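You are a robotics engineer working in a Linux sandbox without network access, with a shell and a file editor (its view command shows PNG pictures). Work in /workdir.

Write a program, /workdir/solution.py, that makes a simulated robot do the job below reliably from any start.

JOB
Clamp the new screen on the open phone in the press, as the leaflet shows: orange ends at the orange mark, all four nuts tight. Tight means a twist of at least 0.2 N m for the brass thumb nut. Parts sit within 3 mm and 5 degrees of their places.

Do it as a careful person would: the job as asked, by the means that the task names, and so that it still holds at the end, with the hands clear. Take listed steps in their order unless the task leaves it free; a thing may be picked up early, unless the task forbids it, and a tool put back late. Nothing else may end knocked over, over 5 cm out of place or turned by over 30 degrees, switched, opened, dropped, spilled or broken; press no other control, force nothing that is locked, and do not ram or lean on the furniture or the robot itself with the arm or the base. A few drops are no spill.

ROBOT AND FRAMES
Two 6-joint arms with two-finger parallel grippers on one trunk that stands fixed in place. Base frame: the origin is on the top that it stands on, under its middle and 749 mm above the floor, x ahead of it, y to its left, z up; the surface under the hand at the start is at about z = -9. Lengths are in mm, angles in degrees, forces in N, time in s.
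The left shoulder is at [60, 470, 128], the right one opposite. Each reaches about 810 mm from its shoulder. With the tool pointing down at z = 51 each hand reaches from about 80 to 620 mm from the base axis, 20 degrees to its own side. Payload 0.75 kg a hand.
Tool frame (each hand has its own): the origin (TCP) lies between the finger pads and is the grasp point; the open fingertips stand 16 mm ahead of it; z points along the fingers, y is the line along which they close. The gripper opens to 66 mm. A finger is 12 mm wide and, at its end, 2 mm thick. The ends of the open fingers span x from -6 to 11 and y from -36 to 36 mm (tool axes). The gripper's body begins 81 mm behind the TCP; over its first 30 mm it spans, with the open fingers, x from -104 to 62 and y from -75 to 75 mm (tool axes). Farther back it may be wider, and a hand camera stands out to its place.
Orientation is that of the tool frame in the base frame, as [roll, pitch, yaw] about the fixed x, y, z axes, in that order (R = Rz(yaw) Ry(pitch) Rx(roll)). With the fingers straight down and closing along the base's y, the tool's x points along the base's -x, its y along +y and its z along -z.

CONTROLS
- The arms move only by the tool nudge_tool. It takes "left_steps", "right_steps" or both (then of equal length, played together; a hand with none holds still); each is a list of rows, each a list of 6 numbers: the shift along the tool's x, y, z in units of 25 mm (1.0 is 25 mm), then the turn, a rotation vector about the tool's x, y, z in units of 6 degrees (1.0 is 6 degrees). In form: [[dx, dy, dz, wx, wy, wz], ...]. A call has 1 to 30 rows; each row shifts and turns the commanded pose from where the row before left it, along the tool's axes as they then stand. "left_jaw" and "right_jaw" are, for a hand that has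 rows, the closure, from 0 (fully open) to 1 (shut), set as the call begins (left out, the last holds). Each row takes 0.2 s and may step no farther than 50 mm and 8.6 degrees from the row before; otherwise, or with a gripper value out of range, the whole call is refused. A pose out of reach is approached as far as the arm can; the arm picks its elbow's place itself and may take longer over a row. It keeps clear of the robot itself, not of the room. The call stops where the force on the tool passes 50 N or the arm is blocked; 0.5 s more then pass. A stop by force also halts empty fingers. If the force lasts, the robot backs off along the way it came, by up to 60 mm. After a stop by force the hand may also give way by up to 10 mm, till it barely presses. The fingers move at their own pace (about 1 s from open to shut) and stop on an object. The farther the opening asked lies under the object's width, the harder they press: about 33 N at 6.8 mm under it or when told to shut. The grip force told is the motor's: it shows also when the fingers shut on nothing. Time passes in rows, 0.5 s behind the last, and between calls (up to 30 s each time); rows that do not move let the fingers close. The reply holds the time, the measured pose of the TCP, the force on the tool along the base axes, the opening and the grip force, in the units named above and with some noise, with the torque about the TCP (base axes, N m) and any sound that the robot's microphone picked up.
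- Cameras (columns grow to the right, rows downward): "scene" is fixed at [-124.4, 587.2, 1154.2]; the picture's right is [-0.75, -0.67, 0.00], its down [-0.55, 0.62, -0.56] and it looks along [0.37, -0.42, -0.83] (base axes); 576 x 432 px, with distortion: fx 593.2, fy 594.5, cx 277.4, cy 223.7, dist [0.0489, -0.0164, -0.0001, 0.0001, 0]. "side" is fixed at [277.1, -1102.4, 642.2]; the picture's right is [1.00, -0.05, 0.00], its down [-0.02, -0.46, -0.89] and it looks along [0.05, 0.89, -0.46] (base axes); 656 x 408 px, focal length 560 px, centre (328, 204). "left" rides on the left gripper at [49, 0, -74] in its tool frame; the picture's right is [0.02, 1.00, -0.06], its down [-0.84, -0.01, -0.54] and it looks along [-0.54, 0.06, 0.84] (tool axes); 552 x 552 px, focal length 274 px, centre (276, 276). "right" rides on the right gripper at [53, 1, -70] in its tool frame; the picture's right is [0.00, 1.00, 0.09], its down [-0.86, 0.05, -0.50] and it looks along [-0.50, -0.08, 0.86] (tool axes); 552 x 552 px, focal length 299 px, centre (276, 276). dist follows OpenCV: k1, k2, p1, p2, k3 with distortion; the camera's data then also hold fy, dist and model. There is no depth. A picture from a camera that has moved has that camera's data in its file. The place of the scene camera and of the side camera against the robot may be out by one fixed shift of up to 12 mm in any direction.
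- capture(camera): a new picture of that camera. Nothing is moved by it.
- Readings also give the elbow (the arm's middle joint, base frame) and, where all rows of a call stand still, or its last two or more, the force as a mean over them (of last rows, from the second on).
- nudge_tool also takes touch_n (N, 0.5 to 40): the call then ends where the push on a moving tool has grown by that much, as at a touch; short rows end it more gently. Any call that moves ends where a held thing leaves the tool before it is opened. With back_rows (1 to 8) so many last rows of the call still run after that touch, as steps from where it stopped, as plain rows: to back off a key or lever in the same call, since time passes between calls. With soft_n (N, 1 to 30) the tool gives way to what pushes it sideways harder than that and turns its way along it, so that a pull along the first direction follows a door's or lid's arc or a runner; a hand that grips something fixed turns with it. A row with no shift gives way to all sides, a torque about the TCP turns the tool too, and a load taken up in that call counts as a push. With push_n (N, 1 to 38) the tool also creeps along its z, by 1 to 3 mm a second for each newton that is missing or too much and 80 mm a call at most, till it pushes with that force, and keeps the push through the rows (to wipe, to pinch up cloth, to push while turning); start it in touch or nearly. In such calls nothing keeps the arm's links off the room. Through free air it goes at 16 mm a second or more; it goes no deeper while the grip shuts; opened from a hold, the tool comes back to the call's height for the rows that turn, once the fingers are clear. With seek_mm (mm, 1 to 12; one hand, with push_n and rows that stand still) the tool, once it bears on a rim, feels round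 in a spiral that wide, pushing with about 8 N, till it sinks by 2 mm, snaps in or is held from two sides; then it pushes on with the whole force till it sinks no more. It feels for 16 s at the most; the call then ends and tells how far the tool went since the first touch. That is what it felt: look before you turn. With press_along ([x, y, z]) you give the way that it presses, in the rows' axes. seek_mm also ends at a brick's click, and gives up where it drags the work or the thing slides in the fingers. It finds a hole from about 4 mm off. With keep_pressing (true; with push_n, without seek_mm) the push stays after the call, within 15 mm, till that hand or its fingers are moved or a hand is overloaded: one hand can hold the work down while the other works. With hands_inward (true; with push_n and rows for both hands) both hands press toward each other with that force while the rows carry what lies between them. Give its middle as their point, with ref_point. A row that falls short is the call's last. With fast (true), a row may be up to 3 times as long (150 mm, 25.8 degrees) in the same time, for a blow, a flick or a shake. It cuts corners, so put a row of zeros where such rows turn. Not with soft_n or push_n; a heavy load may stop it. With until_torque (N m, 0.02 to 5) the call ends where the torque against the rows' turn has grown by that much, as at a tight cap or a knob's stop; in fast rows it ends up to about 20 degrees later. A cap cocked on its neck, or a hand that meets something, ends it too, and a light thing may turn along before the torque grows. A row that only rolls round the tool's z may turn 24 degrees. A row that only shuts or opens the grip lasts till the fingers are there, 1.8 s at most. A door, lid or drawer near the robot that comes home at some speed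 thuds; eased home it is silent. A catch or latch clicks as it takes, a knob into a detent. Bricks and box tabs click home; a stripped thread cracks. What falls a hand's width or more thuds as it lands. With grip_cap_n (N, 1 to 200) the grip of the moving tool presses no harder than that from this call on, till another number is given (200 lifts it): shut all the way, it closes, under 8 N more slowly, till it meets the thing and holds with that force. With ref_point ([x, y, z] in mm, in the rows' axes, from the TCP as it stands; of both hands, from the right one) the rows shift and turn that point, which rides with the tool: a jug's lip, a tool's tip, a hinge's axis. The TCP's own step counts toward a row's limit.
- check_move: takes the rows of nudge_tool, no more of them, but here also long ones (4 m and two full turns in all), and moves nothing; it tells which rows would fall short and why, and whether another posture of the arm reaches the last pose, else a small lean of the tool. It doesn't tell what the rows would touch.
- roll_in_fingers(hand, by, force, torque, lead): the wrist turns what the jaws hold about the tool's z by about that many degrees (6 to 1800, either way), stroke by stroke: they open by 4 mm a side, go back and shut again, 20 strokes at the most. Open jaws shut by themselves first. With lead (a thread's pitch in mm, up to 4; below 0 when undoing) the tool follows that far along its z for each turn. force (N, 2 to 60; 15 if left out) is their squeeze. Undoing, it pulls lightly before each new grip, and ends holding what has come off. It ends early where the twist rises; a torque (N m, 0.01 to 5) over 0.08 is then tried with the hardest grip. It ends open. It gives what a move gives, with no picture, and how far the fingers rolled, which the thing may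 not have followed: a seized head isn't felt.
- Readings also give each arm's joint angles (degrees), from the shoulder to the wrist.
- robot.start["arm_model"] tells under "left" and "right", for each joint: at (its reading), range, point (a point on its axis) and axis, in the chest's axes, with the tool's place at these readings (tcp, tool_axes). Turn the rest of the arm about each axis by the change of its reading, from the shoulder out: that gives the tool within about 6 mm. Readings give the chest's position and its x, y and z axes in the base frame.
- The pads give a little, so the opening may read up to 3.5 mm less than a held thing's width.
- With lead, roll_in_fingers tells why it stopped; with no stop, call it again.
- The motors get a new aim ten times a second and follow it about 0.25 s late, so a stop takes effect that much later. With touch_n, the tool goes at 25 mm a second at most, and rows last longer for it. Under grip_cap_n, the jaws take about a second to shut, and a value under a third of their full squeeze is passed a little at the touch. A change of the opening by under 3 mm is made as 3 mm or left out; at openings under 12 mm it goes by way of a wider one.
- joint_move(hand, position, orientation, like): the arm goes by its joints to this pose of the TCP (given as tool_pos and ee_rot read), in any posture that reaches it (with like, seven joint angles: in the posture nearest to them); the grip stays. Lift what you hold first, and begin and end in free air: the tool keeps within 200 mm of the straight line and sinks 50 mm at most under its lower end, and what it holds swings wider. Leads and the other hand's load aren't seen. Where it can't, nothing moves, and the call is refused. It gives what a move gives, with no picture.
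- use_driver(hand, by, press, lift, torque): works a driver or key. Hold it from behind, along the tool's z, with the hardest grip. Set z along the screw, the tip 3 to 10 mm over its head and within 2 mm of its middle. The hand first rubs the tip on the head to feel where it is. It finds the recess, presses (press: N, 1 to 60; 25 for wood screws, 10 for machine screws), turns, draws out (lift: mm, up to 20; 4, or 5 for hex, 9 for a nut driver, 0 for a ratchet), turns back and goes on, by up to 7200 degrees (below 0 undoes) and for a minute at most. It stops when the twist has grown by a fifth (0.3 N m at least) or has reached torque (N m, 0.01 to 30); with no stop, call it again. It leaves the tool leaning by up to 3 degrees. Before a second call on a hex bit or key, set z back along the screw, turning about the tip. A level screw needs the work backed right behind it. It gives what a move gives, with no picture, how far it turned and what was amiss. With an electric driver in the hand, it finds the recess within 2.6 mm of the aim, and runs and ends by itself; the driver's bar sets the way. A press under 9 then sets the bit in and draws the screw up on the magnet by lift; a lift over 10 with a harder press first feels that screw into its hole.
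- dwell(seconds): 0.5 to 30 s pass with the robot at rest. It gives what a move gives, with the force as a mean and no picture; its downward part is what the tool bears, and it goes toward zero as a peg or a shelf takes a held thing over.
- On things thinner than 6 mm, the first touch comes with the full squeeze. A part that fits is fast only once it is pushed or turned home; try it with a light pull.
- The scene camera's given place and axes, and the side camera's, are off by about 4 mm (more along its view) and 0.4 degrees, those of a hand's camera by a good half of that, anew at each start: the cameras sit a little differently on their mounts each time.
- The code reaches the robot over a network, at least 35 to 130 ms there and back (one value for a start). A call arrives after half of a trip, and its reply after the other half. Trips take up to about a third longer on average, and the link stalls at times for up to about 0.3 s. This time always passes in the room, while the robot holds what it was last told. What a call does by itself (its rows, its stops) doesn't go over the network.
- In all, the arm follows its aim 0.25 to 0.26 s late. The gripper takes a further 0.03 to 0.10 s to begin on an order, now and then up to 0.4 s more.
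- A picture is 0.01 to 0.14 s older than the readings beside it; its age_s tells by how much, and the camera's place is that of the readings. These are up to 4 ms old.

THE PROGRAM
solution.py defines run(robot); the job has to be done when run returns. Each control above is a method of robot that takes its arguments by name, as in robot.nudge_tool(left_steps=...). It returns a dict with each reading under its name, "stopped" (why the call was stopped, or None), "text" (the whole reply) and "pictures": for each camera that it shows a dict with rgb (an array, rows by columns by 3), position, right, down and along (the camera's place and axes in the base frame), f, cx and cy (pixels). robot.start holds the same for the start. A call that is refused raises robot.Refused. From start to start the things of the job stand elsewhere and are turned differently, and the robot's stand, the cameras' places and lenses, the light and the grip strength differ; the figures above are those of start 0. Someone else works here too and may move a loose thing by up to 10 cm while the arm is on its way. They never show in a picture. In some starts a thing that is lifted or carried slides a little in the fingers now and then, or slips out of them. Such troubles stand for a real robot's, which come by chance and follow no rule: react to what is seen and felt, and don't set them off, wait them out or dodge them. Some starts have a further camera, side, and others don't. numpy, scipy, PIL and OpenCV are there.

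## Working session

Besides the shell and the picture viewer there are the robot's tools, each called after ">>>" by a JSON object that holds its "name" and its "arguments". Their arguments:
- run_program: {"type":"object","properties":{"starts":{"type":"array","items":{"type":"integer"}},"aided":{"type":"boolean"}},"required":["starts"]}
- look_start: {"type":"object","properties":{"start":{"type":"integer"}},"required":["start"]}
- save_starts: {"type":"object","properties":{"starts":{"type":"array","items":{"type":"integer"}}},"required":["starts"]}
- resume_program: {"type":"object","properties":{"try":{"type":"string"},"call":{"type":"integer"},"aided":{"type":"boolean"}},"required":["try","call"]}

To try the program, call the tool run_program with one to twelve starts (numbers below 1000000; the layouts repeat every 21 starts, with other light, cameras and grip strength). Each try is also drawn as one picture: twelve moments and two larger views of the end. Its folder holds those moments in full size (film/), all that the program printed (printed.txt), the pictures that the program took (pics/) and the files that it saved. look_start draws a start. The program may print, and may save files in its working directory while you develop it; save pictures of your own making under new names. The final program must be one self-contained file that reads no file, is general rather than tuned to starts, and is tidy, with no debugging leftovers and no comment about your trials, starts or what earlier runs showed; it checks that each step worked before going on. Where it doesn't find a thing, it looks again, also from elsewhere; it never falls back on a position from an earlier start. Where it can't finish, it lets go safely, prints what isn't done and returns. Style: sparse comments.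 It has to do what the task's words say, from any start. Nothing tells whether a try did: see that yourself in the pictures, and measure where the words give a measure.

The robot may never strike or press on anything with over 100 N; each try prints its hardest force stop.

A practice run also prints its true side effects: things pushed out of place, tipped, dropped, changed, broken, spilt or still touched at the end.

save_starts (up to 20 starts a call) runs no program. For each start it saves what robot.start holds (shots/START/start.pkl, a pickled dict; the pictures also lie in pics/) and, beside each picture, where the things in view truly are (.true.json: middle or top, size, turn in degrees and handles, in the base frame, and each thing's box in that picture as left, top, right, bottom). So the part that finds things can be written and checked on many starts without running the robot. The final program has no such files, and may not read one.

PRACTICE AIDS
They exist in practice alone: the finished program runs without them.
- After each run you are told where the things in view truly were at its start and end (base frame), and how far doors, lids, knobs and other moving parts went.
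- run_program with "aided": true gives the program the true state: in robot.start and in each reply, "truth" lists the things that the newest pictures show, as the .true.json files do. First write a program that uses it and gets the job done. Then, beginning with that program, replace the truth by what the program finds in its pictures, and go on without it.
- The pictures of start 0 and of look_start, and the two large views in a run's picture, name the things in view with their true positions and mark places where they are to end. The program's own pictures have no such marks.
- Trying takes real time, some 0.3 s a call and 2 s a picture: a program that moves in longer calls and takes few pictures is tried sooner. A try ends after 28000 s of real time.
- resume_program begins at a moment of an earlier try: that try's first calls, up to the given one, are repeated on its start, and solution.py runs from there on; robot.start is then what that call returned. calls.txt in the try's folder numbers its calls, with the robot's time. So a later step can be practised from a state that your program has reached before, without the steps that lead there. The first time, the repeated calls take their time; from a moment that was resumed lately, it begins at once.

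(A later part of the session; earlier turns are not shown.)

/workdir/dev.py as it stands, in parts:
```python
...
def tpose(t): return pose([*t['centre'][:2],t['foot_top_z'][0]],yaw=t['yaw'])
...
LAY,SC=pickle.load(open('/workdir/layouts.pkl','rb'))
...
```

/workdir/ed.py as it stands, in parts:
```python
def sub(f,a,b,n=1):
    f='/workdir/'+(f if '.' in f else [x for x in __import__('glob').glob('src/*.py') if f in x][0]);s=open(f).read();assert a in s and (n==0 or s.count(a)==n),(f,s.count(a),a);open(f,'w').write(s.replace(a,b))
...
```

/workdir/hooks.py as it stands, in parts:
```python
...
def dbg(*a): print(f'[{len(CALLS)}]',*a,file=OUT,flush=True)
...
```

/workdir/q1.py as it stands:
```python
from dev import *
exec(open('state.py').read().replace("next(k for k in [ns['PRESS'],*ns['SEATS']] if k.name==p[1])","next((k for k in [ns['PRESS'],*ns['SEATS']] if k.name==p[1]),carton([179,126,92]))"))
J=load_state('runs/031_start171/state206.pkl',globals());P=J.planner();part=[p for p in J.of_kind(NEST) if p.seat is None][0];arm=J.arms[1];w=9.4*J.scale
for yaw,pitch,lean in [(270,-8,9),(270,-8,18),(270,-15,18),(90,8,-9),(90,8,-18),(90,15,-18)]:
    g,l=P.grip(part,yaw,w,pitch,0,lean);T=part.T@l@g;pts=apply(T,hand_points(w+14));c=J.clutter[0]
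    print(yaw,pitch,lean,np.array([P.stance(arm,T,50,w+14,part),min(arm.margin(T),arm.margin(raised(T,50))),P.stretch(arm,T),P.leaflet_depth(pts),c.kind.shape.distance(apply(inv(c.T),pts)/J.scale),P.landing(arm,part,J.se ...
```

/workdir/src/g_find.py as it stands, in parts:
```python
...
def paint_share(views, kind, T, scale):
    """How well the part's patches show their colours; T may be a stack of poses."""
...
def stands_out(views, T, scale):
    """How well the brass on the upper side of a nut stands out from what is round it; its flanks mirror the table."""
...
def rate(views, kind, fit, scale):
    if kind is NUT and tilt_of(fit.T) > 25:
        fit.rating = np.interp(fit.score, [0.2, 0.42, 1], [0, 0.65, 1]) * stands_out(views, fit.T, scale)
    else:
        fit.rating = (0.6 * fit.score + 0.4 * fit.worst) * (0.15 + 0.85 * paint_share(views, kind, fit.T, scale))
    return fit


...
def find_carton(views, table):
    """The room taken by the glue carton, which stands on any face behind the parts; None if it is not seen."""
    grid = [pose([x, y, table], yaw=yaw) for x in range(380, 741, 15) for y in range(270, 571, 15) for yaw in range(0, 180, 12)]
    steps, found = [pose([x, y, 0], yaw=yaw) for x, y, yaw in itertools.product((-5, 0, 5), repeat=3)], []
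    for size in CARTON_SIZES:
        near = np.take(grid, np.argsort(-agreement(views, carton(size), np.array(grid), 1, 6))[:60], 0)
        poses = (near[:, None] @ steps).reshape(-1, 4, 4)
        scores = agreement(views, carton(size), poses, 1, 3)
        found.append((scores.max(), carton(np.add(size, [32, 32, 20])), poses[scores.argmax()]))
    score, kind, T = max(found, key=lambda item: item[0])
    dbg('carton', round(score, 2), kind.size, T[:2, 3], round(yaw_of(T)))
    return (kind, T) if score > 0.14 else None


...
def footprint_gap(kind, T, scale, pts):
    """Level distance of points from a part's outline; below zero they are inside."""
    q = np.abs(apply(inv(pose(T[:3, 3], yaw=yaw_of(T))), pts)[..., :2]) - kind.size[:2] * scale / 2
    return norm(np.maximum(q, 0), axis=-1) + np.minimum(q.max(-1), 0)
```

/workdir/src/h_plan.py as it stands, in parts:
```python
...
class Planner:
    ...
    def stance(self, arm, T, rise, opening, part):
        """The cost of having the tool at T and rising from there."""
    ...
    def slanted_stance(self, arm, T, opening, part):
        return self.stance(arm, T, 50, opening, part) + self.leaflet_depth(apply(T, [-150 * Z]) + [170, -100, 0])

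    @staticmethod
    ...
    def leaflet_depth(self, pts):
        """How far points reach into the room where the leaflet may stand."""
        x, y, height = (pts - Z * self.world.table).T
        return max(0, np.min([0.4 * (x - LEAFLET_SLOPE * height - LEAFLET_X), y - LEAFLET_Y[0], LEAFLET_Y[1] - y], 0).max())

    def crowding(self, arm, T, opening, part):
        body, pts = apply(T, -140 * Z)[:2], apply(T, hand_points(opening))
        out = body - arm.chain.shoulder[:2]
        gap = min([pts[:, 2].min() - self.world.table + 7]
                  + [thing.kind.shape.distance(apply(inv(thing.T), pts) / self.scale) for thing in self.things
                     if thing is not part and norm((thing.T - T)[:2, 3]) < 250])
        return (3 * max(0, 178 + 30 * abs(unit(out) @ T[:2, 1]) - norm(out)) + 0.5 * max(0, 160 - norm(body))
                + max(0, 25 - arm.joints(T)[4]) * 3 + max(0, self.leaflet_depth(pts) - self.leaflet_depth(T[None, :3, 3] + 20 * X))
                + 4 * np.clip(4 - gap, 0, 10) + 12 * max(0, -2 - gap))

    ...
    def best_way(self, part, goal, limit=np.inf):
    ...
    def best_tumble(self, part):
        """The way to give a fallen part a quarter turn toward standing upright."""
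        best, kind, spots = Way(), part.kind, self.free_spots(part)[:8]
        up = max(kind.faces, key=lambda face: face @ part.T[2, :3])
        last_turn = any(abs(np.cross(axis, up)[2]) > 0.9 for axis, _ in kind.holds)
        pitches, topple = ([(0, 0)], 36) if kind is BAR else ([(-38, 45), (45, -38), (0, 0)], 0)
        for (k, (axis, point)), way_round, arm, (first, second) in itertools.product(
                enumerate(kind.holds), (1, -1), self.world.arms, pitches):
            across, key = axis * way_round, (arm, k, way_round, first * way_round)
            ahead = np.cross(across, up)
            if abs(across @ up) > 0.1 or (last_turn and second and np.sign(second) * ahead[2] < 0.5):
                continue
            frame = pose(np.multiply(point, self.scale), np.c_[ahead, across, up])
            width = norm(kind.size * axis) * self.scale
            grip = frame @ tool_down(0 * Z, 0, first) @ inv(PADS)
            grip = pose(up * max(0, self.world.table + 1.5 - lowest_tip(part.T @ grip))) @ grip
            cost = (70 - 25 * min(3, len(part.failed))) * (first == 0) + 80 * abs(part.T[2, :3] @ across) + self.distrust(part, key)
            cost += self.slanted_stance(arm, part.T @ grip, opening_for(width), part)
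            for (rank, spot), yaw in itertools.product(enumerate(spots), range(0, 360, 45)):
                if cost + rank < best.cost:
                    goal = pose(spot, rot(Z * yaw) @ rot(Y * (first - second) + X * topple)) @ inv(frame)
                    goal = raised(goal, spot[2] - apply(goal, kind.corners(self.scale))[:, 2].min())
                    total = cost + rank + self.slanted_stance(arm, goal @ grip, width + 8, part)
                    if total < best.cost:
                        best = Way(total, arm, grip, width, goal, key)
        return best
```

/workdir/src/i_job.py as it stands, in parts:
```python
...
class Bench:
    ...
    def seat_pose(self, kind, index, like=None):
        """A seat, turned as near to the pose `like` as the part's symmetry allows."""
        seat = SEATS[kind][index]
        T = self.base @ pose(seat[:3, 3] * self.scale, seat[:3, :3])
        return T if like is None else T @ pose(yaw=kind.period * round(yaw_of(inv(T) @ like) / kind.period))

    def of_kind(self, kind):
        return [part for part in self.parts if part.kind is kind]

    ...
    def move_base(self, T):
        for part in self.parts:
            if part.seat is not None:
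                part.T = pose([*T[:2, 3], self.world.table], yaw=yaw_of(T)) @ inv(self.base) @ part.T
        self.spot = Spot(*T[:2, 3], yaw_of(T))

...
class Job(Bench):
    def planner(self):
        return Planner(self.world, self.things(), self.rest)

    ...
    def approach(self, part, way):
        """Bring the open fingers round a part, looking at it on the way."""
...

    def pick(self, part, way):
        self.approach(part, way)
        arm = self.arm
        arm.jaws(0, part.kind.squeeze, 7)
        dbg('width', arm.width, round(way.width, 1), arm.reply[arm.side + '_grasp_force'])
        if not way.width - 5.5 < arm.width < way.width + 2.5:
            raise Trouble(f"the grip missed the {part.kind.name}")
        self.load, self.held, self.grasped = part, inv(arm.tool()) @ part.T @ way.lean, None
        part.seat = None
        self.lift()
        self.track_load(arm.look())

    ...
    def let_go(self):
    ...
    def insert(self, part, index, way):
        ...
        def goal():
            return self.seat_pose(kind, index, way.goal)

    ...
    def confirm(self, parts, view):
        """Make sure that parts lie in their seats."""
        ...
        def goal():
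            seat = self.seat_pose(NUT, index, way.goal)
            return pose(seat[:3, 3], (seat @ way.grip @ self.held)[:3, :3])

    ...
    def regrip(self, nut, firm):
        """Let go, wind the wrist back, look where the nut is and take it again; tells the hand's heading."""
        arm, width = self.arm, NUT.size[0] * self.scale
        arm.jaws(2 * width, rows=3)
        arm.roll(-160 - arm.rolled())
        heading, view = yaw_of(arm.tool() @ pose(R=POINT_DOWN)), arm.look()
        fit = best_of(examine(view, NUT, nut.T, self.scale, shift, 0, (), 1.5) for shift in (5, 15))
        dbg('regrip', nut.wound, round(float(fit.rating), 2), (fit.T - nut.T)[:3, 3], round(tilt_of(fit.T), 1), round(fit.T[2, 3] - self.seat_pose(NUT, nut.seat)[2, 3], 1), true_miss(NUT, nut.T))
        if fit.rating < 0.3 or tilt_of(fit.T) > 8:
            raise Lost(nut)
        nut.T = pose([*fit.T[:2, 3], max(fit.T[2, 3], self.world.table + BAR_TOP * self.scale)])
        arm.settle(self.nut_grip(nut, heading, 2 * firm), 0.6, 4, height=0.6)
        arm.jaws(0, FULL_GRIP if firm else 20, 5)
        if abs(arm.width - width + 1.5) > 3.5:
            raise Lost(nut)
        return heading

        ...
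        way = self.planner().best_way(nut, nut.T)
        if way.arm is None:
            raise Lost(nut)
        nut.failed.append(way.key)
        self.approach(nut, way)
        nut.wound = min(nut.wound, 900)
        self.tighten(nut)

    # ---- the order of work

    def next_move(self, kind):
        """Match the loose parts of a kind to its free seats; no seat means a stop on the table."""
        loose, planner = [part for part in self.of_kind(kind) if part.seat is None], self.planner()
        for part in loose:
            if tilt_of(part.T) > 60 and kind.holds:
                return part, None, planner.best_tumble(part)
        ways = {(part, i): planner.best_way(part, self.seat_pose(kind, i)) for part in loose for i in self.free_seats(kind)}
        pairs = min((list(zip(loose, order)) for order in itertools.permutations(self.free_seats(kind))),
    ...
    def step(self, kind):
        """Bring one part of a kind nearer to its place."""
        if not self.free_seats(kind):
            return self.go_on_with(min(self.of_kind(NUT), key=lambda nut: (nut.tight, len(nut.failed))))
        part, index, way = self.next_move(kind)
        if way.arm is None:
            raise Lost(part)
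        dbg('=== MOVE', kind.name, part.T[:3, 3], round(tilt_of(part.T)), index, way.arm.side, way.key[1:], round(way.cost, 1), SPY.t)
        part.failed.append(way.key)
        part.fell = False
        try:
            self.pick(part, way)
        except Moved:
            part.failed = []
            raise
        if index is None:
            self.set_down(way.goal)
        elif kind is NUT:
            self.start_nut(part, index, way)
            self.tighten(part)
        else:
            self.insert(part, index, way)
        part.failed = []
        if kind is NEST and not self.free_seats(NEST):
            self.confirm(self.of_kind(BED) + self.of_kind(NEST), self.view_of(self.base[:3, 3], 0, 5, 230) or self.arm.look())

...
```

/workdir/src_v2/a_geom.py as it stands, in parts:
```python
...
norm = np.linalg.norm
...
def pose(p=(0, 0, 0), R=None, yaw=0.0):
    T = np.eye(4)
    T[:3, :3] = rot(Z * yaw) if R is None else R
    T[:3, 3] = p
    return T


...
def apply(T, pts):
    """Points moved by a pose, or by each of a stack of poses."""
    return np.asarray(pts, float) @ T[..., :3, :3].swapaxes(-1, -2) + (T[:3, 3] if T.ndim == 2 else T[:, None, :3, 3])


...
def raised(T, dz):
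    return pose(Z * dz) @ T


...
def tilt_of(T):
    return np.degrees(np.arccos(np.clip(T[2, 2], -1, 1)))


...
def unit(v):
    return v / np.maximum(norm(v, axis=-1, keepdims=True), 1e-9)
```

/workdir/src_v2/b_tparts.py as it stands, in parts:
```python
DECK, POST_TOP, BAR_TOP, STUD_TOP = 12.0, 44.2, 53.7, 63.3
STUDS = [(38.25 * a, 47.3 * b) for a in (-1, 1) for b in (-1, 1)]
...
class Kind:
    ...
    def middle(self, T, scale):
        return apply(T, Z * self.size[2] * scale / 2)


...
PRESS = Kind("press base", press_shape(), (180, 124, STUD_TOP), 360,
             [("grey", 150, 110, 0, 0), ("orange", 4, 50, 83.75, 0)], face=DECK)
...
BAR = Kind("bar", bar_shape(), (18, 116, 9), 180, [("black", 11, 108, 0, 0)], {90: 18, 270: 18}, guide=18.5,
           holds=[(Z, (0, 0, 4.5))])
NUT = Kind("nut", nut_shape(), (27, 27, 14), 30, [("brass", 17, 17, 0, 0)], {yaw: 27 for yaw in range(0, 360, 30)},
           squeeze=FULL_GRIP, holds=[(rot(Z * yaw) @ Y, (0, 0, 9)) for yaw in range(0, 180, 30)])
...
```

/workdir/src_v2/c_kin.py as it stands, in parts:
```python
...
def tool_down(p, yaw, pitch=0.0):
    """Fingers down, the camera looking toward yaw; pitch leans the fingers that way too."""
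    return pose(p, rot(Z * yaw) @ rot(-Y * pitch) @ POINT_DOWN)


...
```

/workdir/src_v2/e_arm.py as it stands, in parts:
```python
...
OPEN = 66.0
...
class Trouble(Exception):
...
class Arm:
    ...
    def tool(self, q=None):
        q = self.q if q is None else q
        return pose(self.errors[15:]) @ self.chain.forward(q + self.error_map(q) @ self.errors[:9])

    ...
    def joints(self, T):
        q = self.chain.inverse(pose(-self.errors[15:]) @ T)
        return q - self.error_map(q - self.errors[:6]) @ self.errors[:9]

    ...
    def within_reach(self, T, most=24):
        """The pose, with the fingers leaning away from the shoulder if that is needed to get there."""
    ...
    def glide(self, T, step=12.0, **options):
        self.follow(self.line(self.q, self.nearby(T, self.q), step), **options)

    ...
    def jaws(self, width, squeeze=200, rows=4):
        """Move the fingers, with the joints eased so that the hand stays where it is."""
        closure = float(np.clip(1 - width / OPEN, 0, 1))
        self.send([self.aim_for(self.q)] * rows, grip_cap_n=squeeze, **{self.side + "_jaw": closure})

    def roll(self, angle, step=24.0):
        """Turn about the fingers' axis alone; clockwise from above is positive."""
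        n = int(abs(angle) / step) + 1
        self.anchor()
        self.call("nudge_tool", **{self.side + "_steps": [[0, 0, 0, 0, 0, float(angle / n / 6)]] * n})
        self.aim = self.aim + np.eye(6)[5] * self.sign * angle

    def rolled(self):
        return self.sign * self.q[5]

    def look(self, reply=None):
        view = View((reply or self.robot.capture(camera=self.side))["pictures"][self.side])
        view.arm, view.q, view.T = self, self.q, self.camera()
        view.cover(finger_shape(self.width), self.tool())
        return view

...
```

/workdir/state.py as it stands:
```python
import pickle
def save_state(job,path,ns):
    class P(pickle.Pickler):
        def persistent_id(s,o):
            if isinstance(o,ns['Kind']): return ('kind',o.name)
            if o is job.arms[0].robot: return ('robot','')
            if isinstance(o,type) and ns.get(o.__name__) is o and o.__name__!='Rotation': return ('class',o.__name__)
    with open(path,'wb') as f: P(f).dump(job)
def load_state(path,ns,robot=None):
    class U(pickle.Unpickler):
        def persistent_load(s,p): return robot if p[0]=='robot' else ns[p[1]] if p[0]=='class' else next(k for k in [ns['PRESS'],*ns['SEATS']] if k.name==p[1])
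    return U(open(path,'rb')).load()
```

```bash
cd /workdir; cat ed.py; cat build.py; cat hooks.py | head -120; python3 build.py dev; OMP_NUM_THREADS=1 python3 q1.py
```

```text
def sub(f,a,b,n=1):
    f='/workdir/'+(f if '.' in f else [x for x in __import__('glob').glob('src/*.py') if f in x][0]);s=open(f).read();assert a in s and (n==0 or s.count(a)==n),(f,s.count(a),a);open(f,'w').write(s.replace(a,b))
def between(f,a,b,new):
    f='/workdir/'+(f if '.' in f else [x for x in __import__('glob').glob('src/*.py') if f in x][0]);s=open(f).read();i=s.index(a);j=s.index(b,i);open(f,'w').write(s[:i]+new+s[j:])
import glob,sys
s=''.join(open(f).read() for f in sorted(glob.glob('/workdir/src/*.py')))
if len(sys.argv)>1:
    for f in sys.argv[2:]: s+='\n'+open(f).read()
    s+=open('/workdir/hooks.py').read()
else: s=''.join(l for l in s.splitlines(True) if not l.lstrip().startswith('dbg('))
open('/workdir/solution.py','w').write(s.rstrip()+'\n');compile(s,'s','exec')

# ======== development hooks
import pickle, time, traceback
np.set_printoptions(precision=2, suppress=True, linewidth=200)
OUT=open('out.txt','w');CALLS=[]
def dbg(*a): print(f'[{len(CALLS)}]',*a,file=OUT,flush=True)
class Spy:
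    def __init__(s,r): s._r=r;s.start=r.start;s.Refused=r.Refused;s.truth=r.start.get('truth');s.t=0;s.seen=[]
    def __getattr__(s,name):
        f=getattr(s._r,name)
        def g(**kw):
            try: o=f(**kw)
            except s._r.Refused as e:
                CALLS.append((name,kw,str(e)));dbg('REFUSED',name,e);raise
            CALLS.append((name,kw,{k:({c:{a:b for a,b in p.items() if a!='rgb'} for c,p in v.items()} if k=='pictures' else v) for k,v in o.items()}))
            s.truth=o.get('truth',s.truth);s.t=o.get('time_s',s.t)
            if name=='capture': s.seen=s.seen[-60:]+list(o.get('truth',[]))
            extra=[l for l in o['text'].split('\n') if not l.startswith(('left_','right_','chest','time_s','taken','every row','stops so far')) and 'joints allow' not in l]
            if extra or o['stopped']: dbg('  reply',name,extra or o['stopped'])
            return o
        return g
_run=run
def run(robot):
    global SPY
    SPY=Spy(robot);t=time.process_time()
    try: _run(SPY)
    except Exception: dbg(traceback.format_exc());print('CRASH')
    dbg('cpu',round(time.process_time()-t),'t',SPY.t)
    pickle.dump((robot.start,CALLS),open('calls.pkl','wb'));pickle.dump(MOVES,open('moves.pkl','wb'));pickle.dump(HUNTS,open('hunts.pkl','wb'))
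TN={PRESS:'press base',NEST:'blue end nest',BED:'red bed block',PHONE:'open phone body',SCREEN:'new screen',PAD:'green rubber pad',PLATE:'pressure plate',BAR:'black cross bar',NUT:'brass thumb nut'}
tp=lambda t:pose([*t['centre'][:2],t['foot_top_z'][0]],yaw=t['yaw'])
def true_miss(kind,near):
    tr=SPY.truth or [];b=[t for t in tr if t['name']=='press base'];c=[t for t in tr if t['name']==TN[kind]]
    if not b or not c: return ''
    s=JOB.scale;G=min((tp(b[0])@pose(S[:3,3]*s,S[:3,:3]) for S in SEATS[kind]),key=lambda G:norm((G-near)[:3,3]));t=min(c,key=lambda t:norm(tp(t)[:3,3]-G[:3,3]));d=untwist(inv(G)@tp(t))
    return f"TRUE {(near[:3,:3].T@(tp(t)-G)[:3,3]).round(1)} yaw {d[5]:.0f} tilt {t.get('tilt')} base {b[0]['centre'][:2]} {b[0]['yaw']}"
HUNTS=[]
def keep_hunt(job,views,part,fit):
    c=[t for t in SPY.seen if t['name']==TN[part.kind]];m=part.kind.middle(fit.T,job.scale)
    c=[t for t in c if all(norm(t['centre']-p.kind.middle(p.T,job.scale))>12 for p in job.of_kind(part.kind))]
    HUNTS.append(dict(kind=part.kind.name,guess=part.T,T=fit.T,rating=fit.rating,scale=job.scale,table=job.world.table,base=job.base,parts=[(p.kind.name,p.T,p.seat) for p in job.parts],truth=c[-1:],all=SPY.seen[-40:],call=len(CALLS),
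        views=[dict(png=cv2.imencode('.png',v.rgb)[1],cam=v.T,f=v.f,free=np.packbits(v.free>.5)) for v in views]))
    return f"{m.round()} yaw {yaw_of(fit.T):.0f} tilt {tilt_of(fit.T):.0f} from {part.T[:3,3].round()} TRUE {[(t['centre'],t['yaw'],t.get('tilt')) for t in c[-1:]]}"
_init=Bench.__init__
def init(s,r):
    global JOB
    JOB=s;_init(s,r)
Bench.__init__=init
MOVES=[];_follow=Arm.follow
def follow(s,path,**kw):
    m=dict(side=s.side,start=s.q,aim0=s.aim,target=path[-1],prev=path[-2] if len(path)>1 else s.q,n=len(path),slack=s.slack.copy(),kw=kw,loads=s.loads(path[-1]))
    _follow(s,path,**kw);m.update(aim=s.aim,q=s.q,call=len(CALLS),err=(s.tool()-s.tool(path[-1]))[:3,3]);MOVES.append(m)
Arm.follow=follow
exec(open('/workdir/state.py').read())
import os,resource
_step=Job.step
def step(s,kind):
    save_state(s,f'state{len(CALLS)}.pkl',globals());dbg('rss',resource.getrusage(0).ru_maxrss//1024);return _step(s,kind)
Job.step=step
def resumed(robot,path):
    global JOB
    JOB=load_state('/workdir/'+path,globals(),robot);return JOB
270 -8 9 [28.43 12.47  1.77 26.66  4.96  0.  ]
270 -8 18 [114.51  14.03   0.    14.59  -6.99   0.  ]
270 -15 18 [60.33 15.75  0.   15.4  -3.31  0.  ]
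90 8 -9 [32.15  9.1   3.57 25.68  5.96  0.05]
90 8 -18 [101.83  17.65   0.    13.47  -6.03   0.05]
90 15 -18 [81.02 23.07  0.   16.39 -4.54  0.  ]
```

```bash
cd /workdir; cat src/f_world.py; cat src/c_kin.py; cat dev.py; cat state.py; cat lg.sh; cat by.py bd.py
```

```text
# ---------------------------------------------------------------- calibration

class Spot:
    """Where the base stood for a while: x, y and yaw."""

    def __init__(self, *value):
        self.value = self.prior = np.array(value, float)


class Sighting:
    """The base's pose against a hand camera, as fitted at a given size."""

    def __init__(self, spot, view, fit, scale):
        self.spot, self.arm, self.q = spot, view.arm, view.q
        self.seen, self.scale, self.misfit = inv(view.T) @ fit.T, scale, 0.0
        own = np.kron(np.eye(2), fit.T[:3, :3])
        info, noise = own.T @ fit.info @ own, np.diag(np.repeat([0.25, 0.15], 3)) ** 2
        self.info = np.linalg.solve(np.eye(6) + info @ noise, info)


class World:
    """Solves for the arms' errors, the table's height, the kit's size and the spots together."""

    def __init__(self, arms):
        self.arms, self.sightings = arms, []
        self.table, self.scale = -5.0, 1.0

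    def pose(self, spot):
        return pose([*spot.value[:2], self.table], yaw=spot.value[2])

    def residual(self, sighting):
        """A sighting's miss, and its change with the arm's errors, table and scale, and the spot."""
        arm, camera = sighting.arm, sighting.arm.camera(sighting.q)
        seen = camera @ pose(sighting.seen[:3, 3] * self.scale / sighting.scale, sighting.seen[:3, :3])
        ray, spread = seen[:3, 3] - camera[:3, 3], arm.error_map(sighting.q)
        J = np.zeros((6, 23))
        J[:, :9] = -arm.jacobian(sighting.q + spread @ arm.errors[:9], seen[:3, 3]) @ spread
        J[:3, 9:12] = J[3:, 12:15] = -camera[:3, :3]
        J[:3, 12:15] = -np.cross(camera[:3, :3].T, ray).T * DEG
        J[:3, 15:18] = -np.eye(3)
        J[:3, 19] = -ray / self.scale
        J[2, 18] = J[0, 20] = J[1, 21] = J[5, 22] = 1
        return untwist(inv(seen) @ self.pose(sighting.spot)), np.kron(np.eye(2), seen[:3, :3].T) @ J

    def solve(self, rounds=4):
        spots = list(dict.fromkeys(s.spot for s in self.sightings))
        prior = np.concatenate([np.zeros(36), [-5, 1]] + [s.prior for s in spots])
        sigma = np.concatenate([a.sigma for a in self.arms] + [[8, 0.06], [30] * 3 * len(spots)])
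        for left in range(rounds, 0, -1):
            x = np.concatenate([a.errors for a in self.arms] + [[self.table, self.scale]] + [s.value for s in spots])
            H, g = np.diag(sigma ** -2), (x - prior) / sigma ** 2
            for s in self.sightings:
                r, J = self.residual(s)
                at = np.r_[18 * self.arms.index(s.arm) + np.arange(18), 36, 37, 38 + 3 * spots.index(s.spot) + np.arange(3)]
                s.misfit = r @ s.info @ r
                JW = J.T @ s.info / (1 + s.misfit / (10 * 6 ** max(0, left - 2)))
                H[np.ix_(at, at)] += JW @ J
                g[at] += JW @ r
            x -= np.linalg.solve(H, g)
            self.arms[0].errors, self.arms[1].errors, (self.table, self.scale) = x[:18], x[18:36], x[36:38]
            for spot, value in zip(spots, x[38:].reshape(-1, 3)):
                spot.value = value


# ---------------------------------------------------------------- arm kinematics

UPPER_ARM, FOREARM, HAND = np.array([59.55, 0.0, 300.0]), 300.05, 199.7
LOW = np.array([-170, -100, 24, -170, -100, -171.0])
HIGH = np.array([170, 68, 176, 170, 123, 171.0])
TOOL_AXES = np.array([[0, 0, 1], [0, 1, 0], [-1, 0, 0.0]])
POINT_DOWN = np.diag([-1.0, 1, -1])
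PADS = pose([2, 0, 10.5])  # where the fingertips hold a part, in the tool frame


def tool_down(p, yaw, pitch=0.0):
    """Fingers down, the camera looking toward yaw; pitch leans the fingers that way too."""
    return pose(p, rot(Z * yaw) @ rot(-Y * pitch) @ POINT_DOWN)


class Chain:
    def __init__(self, shoulder, sign):
        self.shoulder, self.sign = np.array(shoulder, float), sign

    def frames(self, q):
        """The tool pose, and a point and the direction of each joint's axis."""
        s, R, p = self.sign, np.eye(3), self.shoulder
        points, axes = [], []
        links = [0 * X, UPPER_ARM, FOREARM * X, 0 * X, 0 * X, HAND * X]
        for axis, angle, link in zip([s * Z, Y, Y, s * X, Y, s * X], q - 90 * np.eye(6)[2], links):
            points.append(p)
            axes.append(R @ axis)
            R = R @ rot(axis * angle)
            p = p + R @ link
        return pose(p, R @ TOOL_AXES), np.array(points), np.array(axes)

    def forward(self, q):
        return self.frames(q)[0]

    def inverse(self, T):
        w = T[:3, 3] - HAND * T[:3, 2] - self.shoulder
        upper, bend = norm(UPPER_ARM), np.arctan2(UPPER_ARM[0], UPPER_ARM[2])
        c = (w @ w - upper ** 2 - FOREARM ** 2) / (2 * upper * FOREARM)
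        elbow = np.arccos(np.clip(c, -1, 1))
        waist = np.arctan2(w[1], w[0])
        lean = np.arctan2(norm(w[:2]), w[2]) - np.arctan2(FOREARM * np.sin(elbow), upper + FOREARM * np.cos(elbow))
        M = (rot(Z * waist / DEG) @ rot(Y * ((lean + elbow) / DEG - 90))).T @ T[:3, :3] @ TOOL_AXES.T
        wrist = np.arctan2(M[1, 0], -M[2, 0]), np.arccos(np.clip(M[0, 0], -1, 1)), np.arctan2(M[0, 1], M[0, 2])
        s = self.sign
        return np.degrees([s * waist, lean - bend, elbow + bend, s * wrist[0], wrist[1], s * wrist[2]])


import glob,pickle,sys,time,os
for f in sorted(glob.glob('/workdir/src/*.py')): exec(compile(open(f).read(),f,'exec'))
from mont import mont
np.set_printoptions(precision=2, suppress=True, linewidth=170)
def overlay(v,items,k=2,crop=None):
    im=cv2.resize(v.rgb[...,::-1],None,fx=k,fy=k,interpolation=cv2.INTER_CUBIC)
    for shape,T,s,*o in items:
        _,uv,n,w=v.edges(shape,T,s,*o)
        for p in uv: cv2.circle(im,tuple(np.round(((p+.5)*k-.5)*16).astype(int)),14,(0,255,0) if shape is items[0][0] else (255,0,255),-1,cv2.LINE_AA,4)
    if crop is not None:
        c=np.clip(np.array(crop[0]).astype(int)-crop[1],0,552-2*crop[1])*k;im=im[c[1]:c[1]+2*crop[1]*k,c[0]:c[0]+2*crop[1]*k]
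    return im
def rect(v,T,s,z,L,W,k):
    g=np.stack(np.meshgrid((np.arange(L*k)+.5)/k-L/2,W/2-(np.arange(W*k)+.5)/k),-1)
    p=np.concatenate([g,np.full(g.shape[:2]+(1,),z)],-1)*s
    im=sample(v.rgb[...,::-1].copy(),v.project(apply(T,p)))
    return im
def ticks(im,L,W,k):
    im=im.copy()
    for x in range(-100,101,10):
        u=int((x+L/2)*k);cv2.line(im,(u,0),(u,8),(0,255,255));cv2.putText(im,str(x),(u-10,20),0,.35,(0,255,255))
        w=int((W/2-x)*k);cv2.line(im,(0,w),(8,w),(0,255,255));cv2.putText(im,str(x),(10,w+4),0,.35,(0,255,255))
        for y in range(-100,101,10): cv2.circle(im,(u,int((W/2-y)*k)),1,(0,255,255),-1)
    return im
def tpose(t): return pose([*t['centre'][:2],t['foot_top_z'][0]],yaw=t['yaw'])
class Rb: pass
def load(D):
    st,calls=pickle.load(open(D+'/calls.pkl','rb'));r=Rb();r.start=st
    files=[f for f in sorted(glob.glob(D+'/pics/*.png'),key=lambda f:int(os.path.basename(f).split('_')[0])) if not os.path.basename(f).startswith('000')]
    k=0
    for n,kw,o in calls:
        if n=='capture' and not isinstance(o,str):
            if k<len(files): o['file']=files[k]
            k+=1
    return r,calls
def picture(o):
    c=list(o['pictures'])[0];return dict(o['pictures'][c],rgb=cv2.imread(o['file'])[...,::-1])
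def last(k=1): return sorted(glob.glob('/workdir/runs/*'),key=lambda f:int(os.path.basename(f).split('_')[0]))[-k]
def replay(D):
    """arms, list of (view, truth)"""
    r,calls=load(D);arms=[Arm(r,'left'),Arm(r,'right')];views=[]
    for n,kw,o in calls:
        if isinstance(o,str): continue
        if n=='capture':
            if kw['camera'] not in('left','right') or 'file' not in o: continue
            A=arms[kw['camera']=='right'];v=A.look({'pictures':{A.side:picture(o)}});v.truth=o.get('truth');v.file=o['file'];v.width=A.width;views.append(v)
        elif 'left_tool_pos' in o:
            for A in arms: A.read(o)
    return r,arms,views
LAY,SC=pickle.load(open('/workdir/layouts.pkl','rb'))
DS=['runs/006_start3']+[f'runs/010_start{k}' for k in (1,4,5,7,8,10,13,15,16,18)]
def mkview(a):
    C=a['cam'];v=View(dict(rgb=cv2.imread(a['file'])[...,::-1],f=a['f'][0],cx=276,cy=276,position=C[:3,3],right=C[:3,0],down=C[:3,1],along=C[:3,2]));v.free=np.unpackbits(a['free']).reshape(552,552).astype(np.float32);return v
import pickle
def save_state(job,path,ns):
    class P(pickle.Pickler):
        def persistent_id(s,o):
            if isinstance(o,ns['Kind']): return ('kind',o.name)
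            if o is job.arms[0].robot: return ('robot','')
            if isinstance(o,type) and ns.get(o.__name__) is o and o.__name__!='Rotation': return ('class',o.__name__)
    with open(path,'wb') as f: P(f).dump(job)
def load_state(path,ns,robot=None):
    class U(pickle.Unpickler):
        def persistent_load(s,p): return robot if p[0]=='robot' else ns[p[1]] if p[0]=='class' else next(k for k in [ns['PRESS'],*ns['SEATS']] if k.name==p[1])
    return U(open(path,'rb')).load()
lg () 
{ 
    awk -v a=$2 -v b=$3 '{n=substr($1,2)+0} n>=a&&n<=b' runs/$1/out.txt | cut -c1-170
}
import pickle,glob,sys,numpy as np
KIT=('press base','blue end nest','red bed block','open phone body','new screen','green rubber pad','pressure plate','black cross bar','brass thumb nut')
for D in sorted(sum([glob.glob(f'runs/{a}*/calls.pkl') for a in sys.argv[1:]],[])):
    st,calls=pickle.load(open(D,'rb'));first={};ev={};multi=set()
    for i,(n,kw,o) in enumerate(calls):
        if n!='capture' or isinstance(o,str): continue
        names=[t['name'] for t in o.get('truth',[])];multi|={x for x in names if names.count(x)>1}
        for t in o.get('truth',[]):
            if t['name'] in KIT: continue
            d=np.linalg.norm(np.subtract(t['centre'],first.setdefault(t['name'],t['centre'])))
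            if d>2.5: ev[t['name']]=(ev.get(t['name'],(i,))[0],round(d))
    ev={k:v for k,v in ev.items() if k not in multi}
    if ev: print(D.split('/')[1],ev)
# when the base (or any other thing not held) moved: bd.py run...
import glob,pickle,sys,numpy as np,re
for D in sum([sorted(glob.glob('runs/'+a)) for a in sys.argv[1:]],[]):
    st,calls=pickle.load(open(D+'/calls.pkl','rb'));last=None;ev=[]
    L=[(int(l[1:l.index(']')]),l.split()[1:4]) for l in open(D+'/out.txt') if l.startswith('[') and 'reply' not in l]
    for i,(n,kw,o) in enumerate(calls):
        if isinstance(o,str): continue
        b=[t for t in o.get('truth',[]) if t['name']=='press base']
        if not b: continue
        p=np.r_[b[0]['centre'][:2],b[0]['yaw']]
        if last is None: last=p
        d=p-last;d[2]=(d[2]+180)%360-180
        if np.linalg.norm(d)>3.2 or b[0].get('tilt',0)>1: ev.append(f"{i+1}:{'/'.join(str(int(x)) for x in d)}t{b[0].get('tilt')}({[w for c,w in L if c<=i+1][-1][0]})");last=p
    print(D[5:],*ev[:12])
```

```bash
cd /workdir; rm -rf src_v3; cp -r src src_v3; cat > /tmp/e.py <<'EOF'
import sys; sys.path.insert(0,'/workdir')
from ed import *
sub('g_find','''    if kind is NUT and tilt_of(fit.T) > 25:
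        fit.rating = np.interp(fit.score, [0.2, 0.42, 1], [0, 0.65, 1]) * stands_out(views, fit.T, scale)
    else:
        fit.rating = (0.6 * fit.score + 0.4 * fit.worst) * (0.15 + 0.85 * paint_share(views, kind, fit.T, scale))
    return fit
''','''    paint = paint_share(views, kind, fit.T, scale)
    if kind is NUT and tilt_of(fit.T) > 25:
        brass = max(stands_out(views, fit.T, scale), 0.8 * paint * (len(views) == 1))
        fit.rating = np.interp(fit.score, [0.2, 0.42, 1], [0, 0.65, 1]) * brass
    else:
        fit.rating = (0.6 * fit.score + 0.4 * fit.worst) * (0.15 + 0.85 * paint)
    return fit
''')
sub('g_find','[32, 32, 20]','[24, 24, 20]')
sub('h_plan','''        return self.stance(arm, T, 50, opening, part) + self.leaflet_depth(apply(T, [-150 * Z]) + [170, -100, 0])
''','''        return self.stance(arm, T, 50, opening, part) + 3 * self.leaflet_depth(apply(T, [-150 * Z]) + [170, -150, 0])

    def second_turn(self, part, T):
        """The cost of taking a part up again once it lies on its side at T."""
        yaw = np.degrees(np.arctan2(T[1, 2], T[0, 2]))
        return min(60, *(self.slanted_stance(arm, tool_down(part.kind.middle(T, self.scale) + 12 * Z, yaw + turn, pitch), 30, part)
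                         for arm in self.world.arms for turn, pitch in ((0, -38), (180, 45))))
''')
sub('h_plan','''        return (3 * max(0, 178 + 30 * abs(unit(out) @ T[:2, 1]) - norm(out)) + 0.5 * max(0, 160 - norm(body))
                + max(0, 25 - arm.joints(T)[4]) * 3 + max(0, self.leaflet_depth(pts) - self.leaflet_depth(T[None, :3, 3] + 20 * X))
''','''        depth = max(0, self.leaflet_depth(pts) - self.leaflet_depth(T[None, :3, 3] + 20 * X))
        return (3 * max(0, 178 + 30 * abs(unit(out) @ T[:2, 1]) - norm(out)) + 0.5 * max(0, 160 - norm(body))
                + 3 * max(0, 25 - arm.joints(T)[4]) + depth + 2.5 * max(0, depth - 15)
''')
sub('h_plan','''                    total = cost + rank + self.slanted_stance(arm, goal @ grip, width + 8, part)
''','''                    total = cost + rank + self.slanted_stance(arm, goal @ grip, width + 8, part)
                    if total < best.cost and abs(goal[2, 2]) < 0.3:
                        total += self.second_turn(part, goal)
''')
sub('i_job','''        arm.jaws(2 * width, rows=3)
        arm.roll(-160 - arm.rolled())
''','''        arm.jaws(2 * width, rows=3)
        here = arm.tool()
        sag = 30 * norm(here[:2, 2]) + 0.4 * max(0, 45 - arm.q[2])
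        over_bars = here[2, 3] - sag - 17 - self.world.table - BAR_TOP * self.scale
        if over_bars < 0:
            arm.glide(arm.within_reach(raised(here, 1 - over_bars)))
        arm.roll(-160 - arm.rolled())
''')
sub('i_job','''    # ---- the order of work
''','''    def draw_nearer(self):
        """If a stud is at the end of both arms' reach, slide the press a little toward them by a bar."""
        studs = [self.seat_pose(NUT, i)[:3, 3] for i in range(len(STUDS))
                 if not any(nut.tight and nut.seat == i for nut in self.of_kind(NUT))]
        reach = max(min(norm((stud - arm.chain.shoulder)[:2]) for arm in self.arms) for stud in studs)
        shift = pose((self.world.pose(self.world.sightings[0].spot) - self.base)[:3, 3] - 30 * X)
        bar = min(self.of_kind(BAR), key=lambda bar: (len(bar.failed), bar.T[0, 3]))
        if reach < 577 or norm(shift[:3, 3]) < 15 or len(bar.failed) > 1:
            return
        way = self.planner().best_way(bar, shift @ bar.T)
        if way.arm:
            dbg('=== DRAW', round(reach), shift[:3, 3], way.arm.side, way.key[1:], round(way.cost))
            bar.failed.append(way.key)
            self.grasp(bar, way)
            before = self.arm.tool()
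            self.arm.glide(self.arm.within_reach(shift @ raised(before, 1)), 3, exact=False, rest=3)
            self.move_base(pose((self.arm.tool() - before)[:3, 3]) @ self.base)
            self.let_go()
            self.arm.jaws(OPEN, rows=3)
            self.confirm(self.of_kind(BAR), self.arm.look())

    # ---- the order of work
''')
sub('i_job','''        """Bring one part of a kind nearer to its place."""
''','''        """Bring one part of a kind nearer to its place."""
        if kind is NUT:
            self.draw_nearer()
''')
sub('i_job','''    def pick(self, part, way):
        self.approach(part, way)
        arm = self.arm
        arm.jaws(0, part.kind.squeeze, 7)
        dbg('width', arm.width, round(way.width, 1), arm.reply[arm.side + '_grasp_force'])
        if not way.width - 5.5 < arm.width < way.width + 2.5:
            raise Trouble(f"the grip missed the {part.kind.name}")
        self.load,''','''    def grasp(self, part, way):
        self.approach(part, way)
        way.arm.jaws(0, part.kind.squeeze, 7)
        dbg('width', way.arm.width, round(way.width, 1), way.arm.reply[way.arm.side + '_grasp_force'])
        if not way.width - 5.5 < way.arm.width < way.width + 2.5:
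            raise Trouble(f"the grip missed the {part.kind.name}")

    def pick(self, part, way):
        arm = way.arm
        self.grasp(part, way)
        self.load,''')
sub('state.py',"next(k for k in [ns['PRESS'],*ns['SEATS']] if k.name==p[1])","next((k for k in [ns['PRESS'],*ns['SEATS']] if k.name==p[1]),ns['carton']([171,118,92]))")
EOF
python3 /tmp/e.py && python3 build.py dev && OMP_NUM_THREADS=1 python3 q1.py
cat > /tmp/l.py <<'EOF'
import sys; sys.path.insert(0,'/workdir')
from dev import *
for k in range(21):
    L=LAY[k];b=[t for t in L if t['name']=='press base'][0];B=tpose(b);s=SC[k]
    st=[apply(B,np.array([x,y,0])*s) for x,y in STUDS]
    r=max(min(np.hypot(p[0]-60,p[1]-470*a) for a in(1,-1)) for p in st)
    B2=pose([-30,0,0])@B
    near=sorted((round(float(footprint_gap(PRESS,B2,s,np.array(t['centre'],float)))),t['name']) for t in L if t['name']!='press base' and ('nut' in t['name'] or t['name'] not in('blue end nest','red bed block','open phone body','new screen','green rubber pad','pressure plate','black cross bar')))[:2]
    print(k,b['centre'][:2],b['yaw'],round(r),near)
EOF
OMP_NUM_THREADS=1 python3 /tmp/l.py
```

```text
270 -8 9 [57.59 12.47  1.77 26.66  8.25  0.  ]
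270 -8 18 [54.7  14.03  0.   14.59 -3.01  0.  ]
270 -15 18 [61.34 15.75  0.   15.4  -3.31  0.  ]
90 8 -9 [58.85  9.1   3.57 25.68  6.57  0.05]
90 8 -18 [80.39 17.65  0.   13.47 -4.68  0.05]
90 15 -18 [41.92 23.07  0.   16.39 -1.52  0.  ]
0 [345.0, -33.0] -67.0 548 [(136, 'brass thumb nut'), (138, 'brass thumb nut')]
1 [293.0, 77.0] 93.0 512 [(127, 'brass thumb nut'), (128, 'brass thumb nut')]
2 [293.0, -19.0] -97.0 538 [(84, 'brass thumb nut'), (103, 'brass thumb nut')]
3 [343.0, 36.0] -88.0 574 [(79, 'brass thumb nut'), (103, 'brass thumb nut')]
4 [244.0, 12.0] -77.0 514 [(62, 'brass thumb nut'), (118, 'brass thumb nut')]
5 [235.0, 20.0] 13.0 504 [(130, 'brass thumb nut'), (176, 'brass thumb nut')]
6 [290.0, -45.0] -88.0 541 [(92, 'brass thumb nut'), (115, 'brass thumb nut')]
7 [272.0, 36.0] -152.0 531 [(121, 'brass thumb nut'), (129, 'brass thumb nut')]
8 [280.0, 91.0] -81.0 491 [(75, 'brass thumb nut'), (140, 'brass thumb nut')]
9 [320.0, 12.0] -88.0 542 [(65, 'brass thumb nut'), (113, 'brass thumb nut')]
10 [369.0, -19.0] -95.0 580 [(149, 'brass thumb nut'), (186, 'brass thumb nut')]
11 [304.0, -51.0] -175.0 545 [(193, 'brass thumb nut'), (262, 'brass thumb nut')]
12 [178.0, -32.0] -72.0 473 [(171, 'brass thumb nut'), (176, 'brass thumb nut')]
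13 [256.0, 83.0] 169.0 497 [(47, 'brass thumb nut'), (141, 'brass thumb nut')]
14 [334.0, 92.0] -94.0 532 [(114, 'brass thumb nut'), (153, 'brass thumb nut')]
15 [356.0, 127.0] -115.0 514 [(80, 'brass thumb nut'), (121, 'brass thumb nut')]
16 [369.0, -11.0] -86.0 564 [(64, 'brass thumb nut'), (147, 'brass thumb nut')]
17 [243.0, -20.0] 179.0 495 [(121, 'brass thumb nut'), (130, 'brass thumb nut')]
18 [377.0, -42.0] -84.0 591 [(51, 'brass thumb nut'), (125, 'brass thumb nut')]
19 [263.0, 58.0] -122.0 518 [(86, 'brass thumb nut'), (125, 'brass thumb nut')]
20 [333.0, -24.0] -87.0 554 [(126, 'brass thumb nut'), (140, 'brass thumb nut')]
```

```bash
cd /workdir; python3 - <<'EOF'
from ed import *
sub('h_plan','2.5 * max(0, depth - 15)','3.5 * max(0, depth - 15)')
sub('i_job','self.confirm(self.of_kind(BAR), self.arm.look())','self.confirm([bar], self.arm.look())')
EOF
python3 build.py dev; python3 lint.py | head
```

```text
unused local pts in distance
unused local profile in nest_shape
unused local scale in fit_shape
unused local others in fit_shape
unused local sight in find_mount
unused local height in shows_boss
unused local turn in propose
unused local sigma in examine
unused local views in lies_of_nut
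unused local others in lies_of_nut
```

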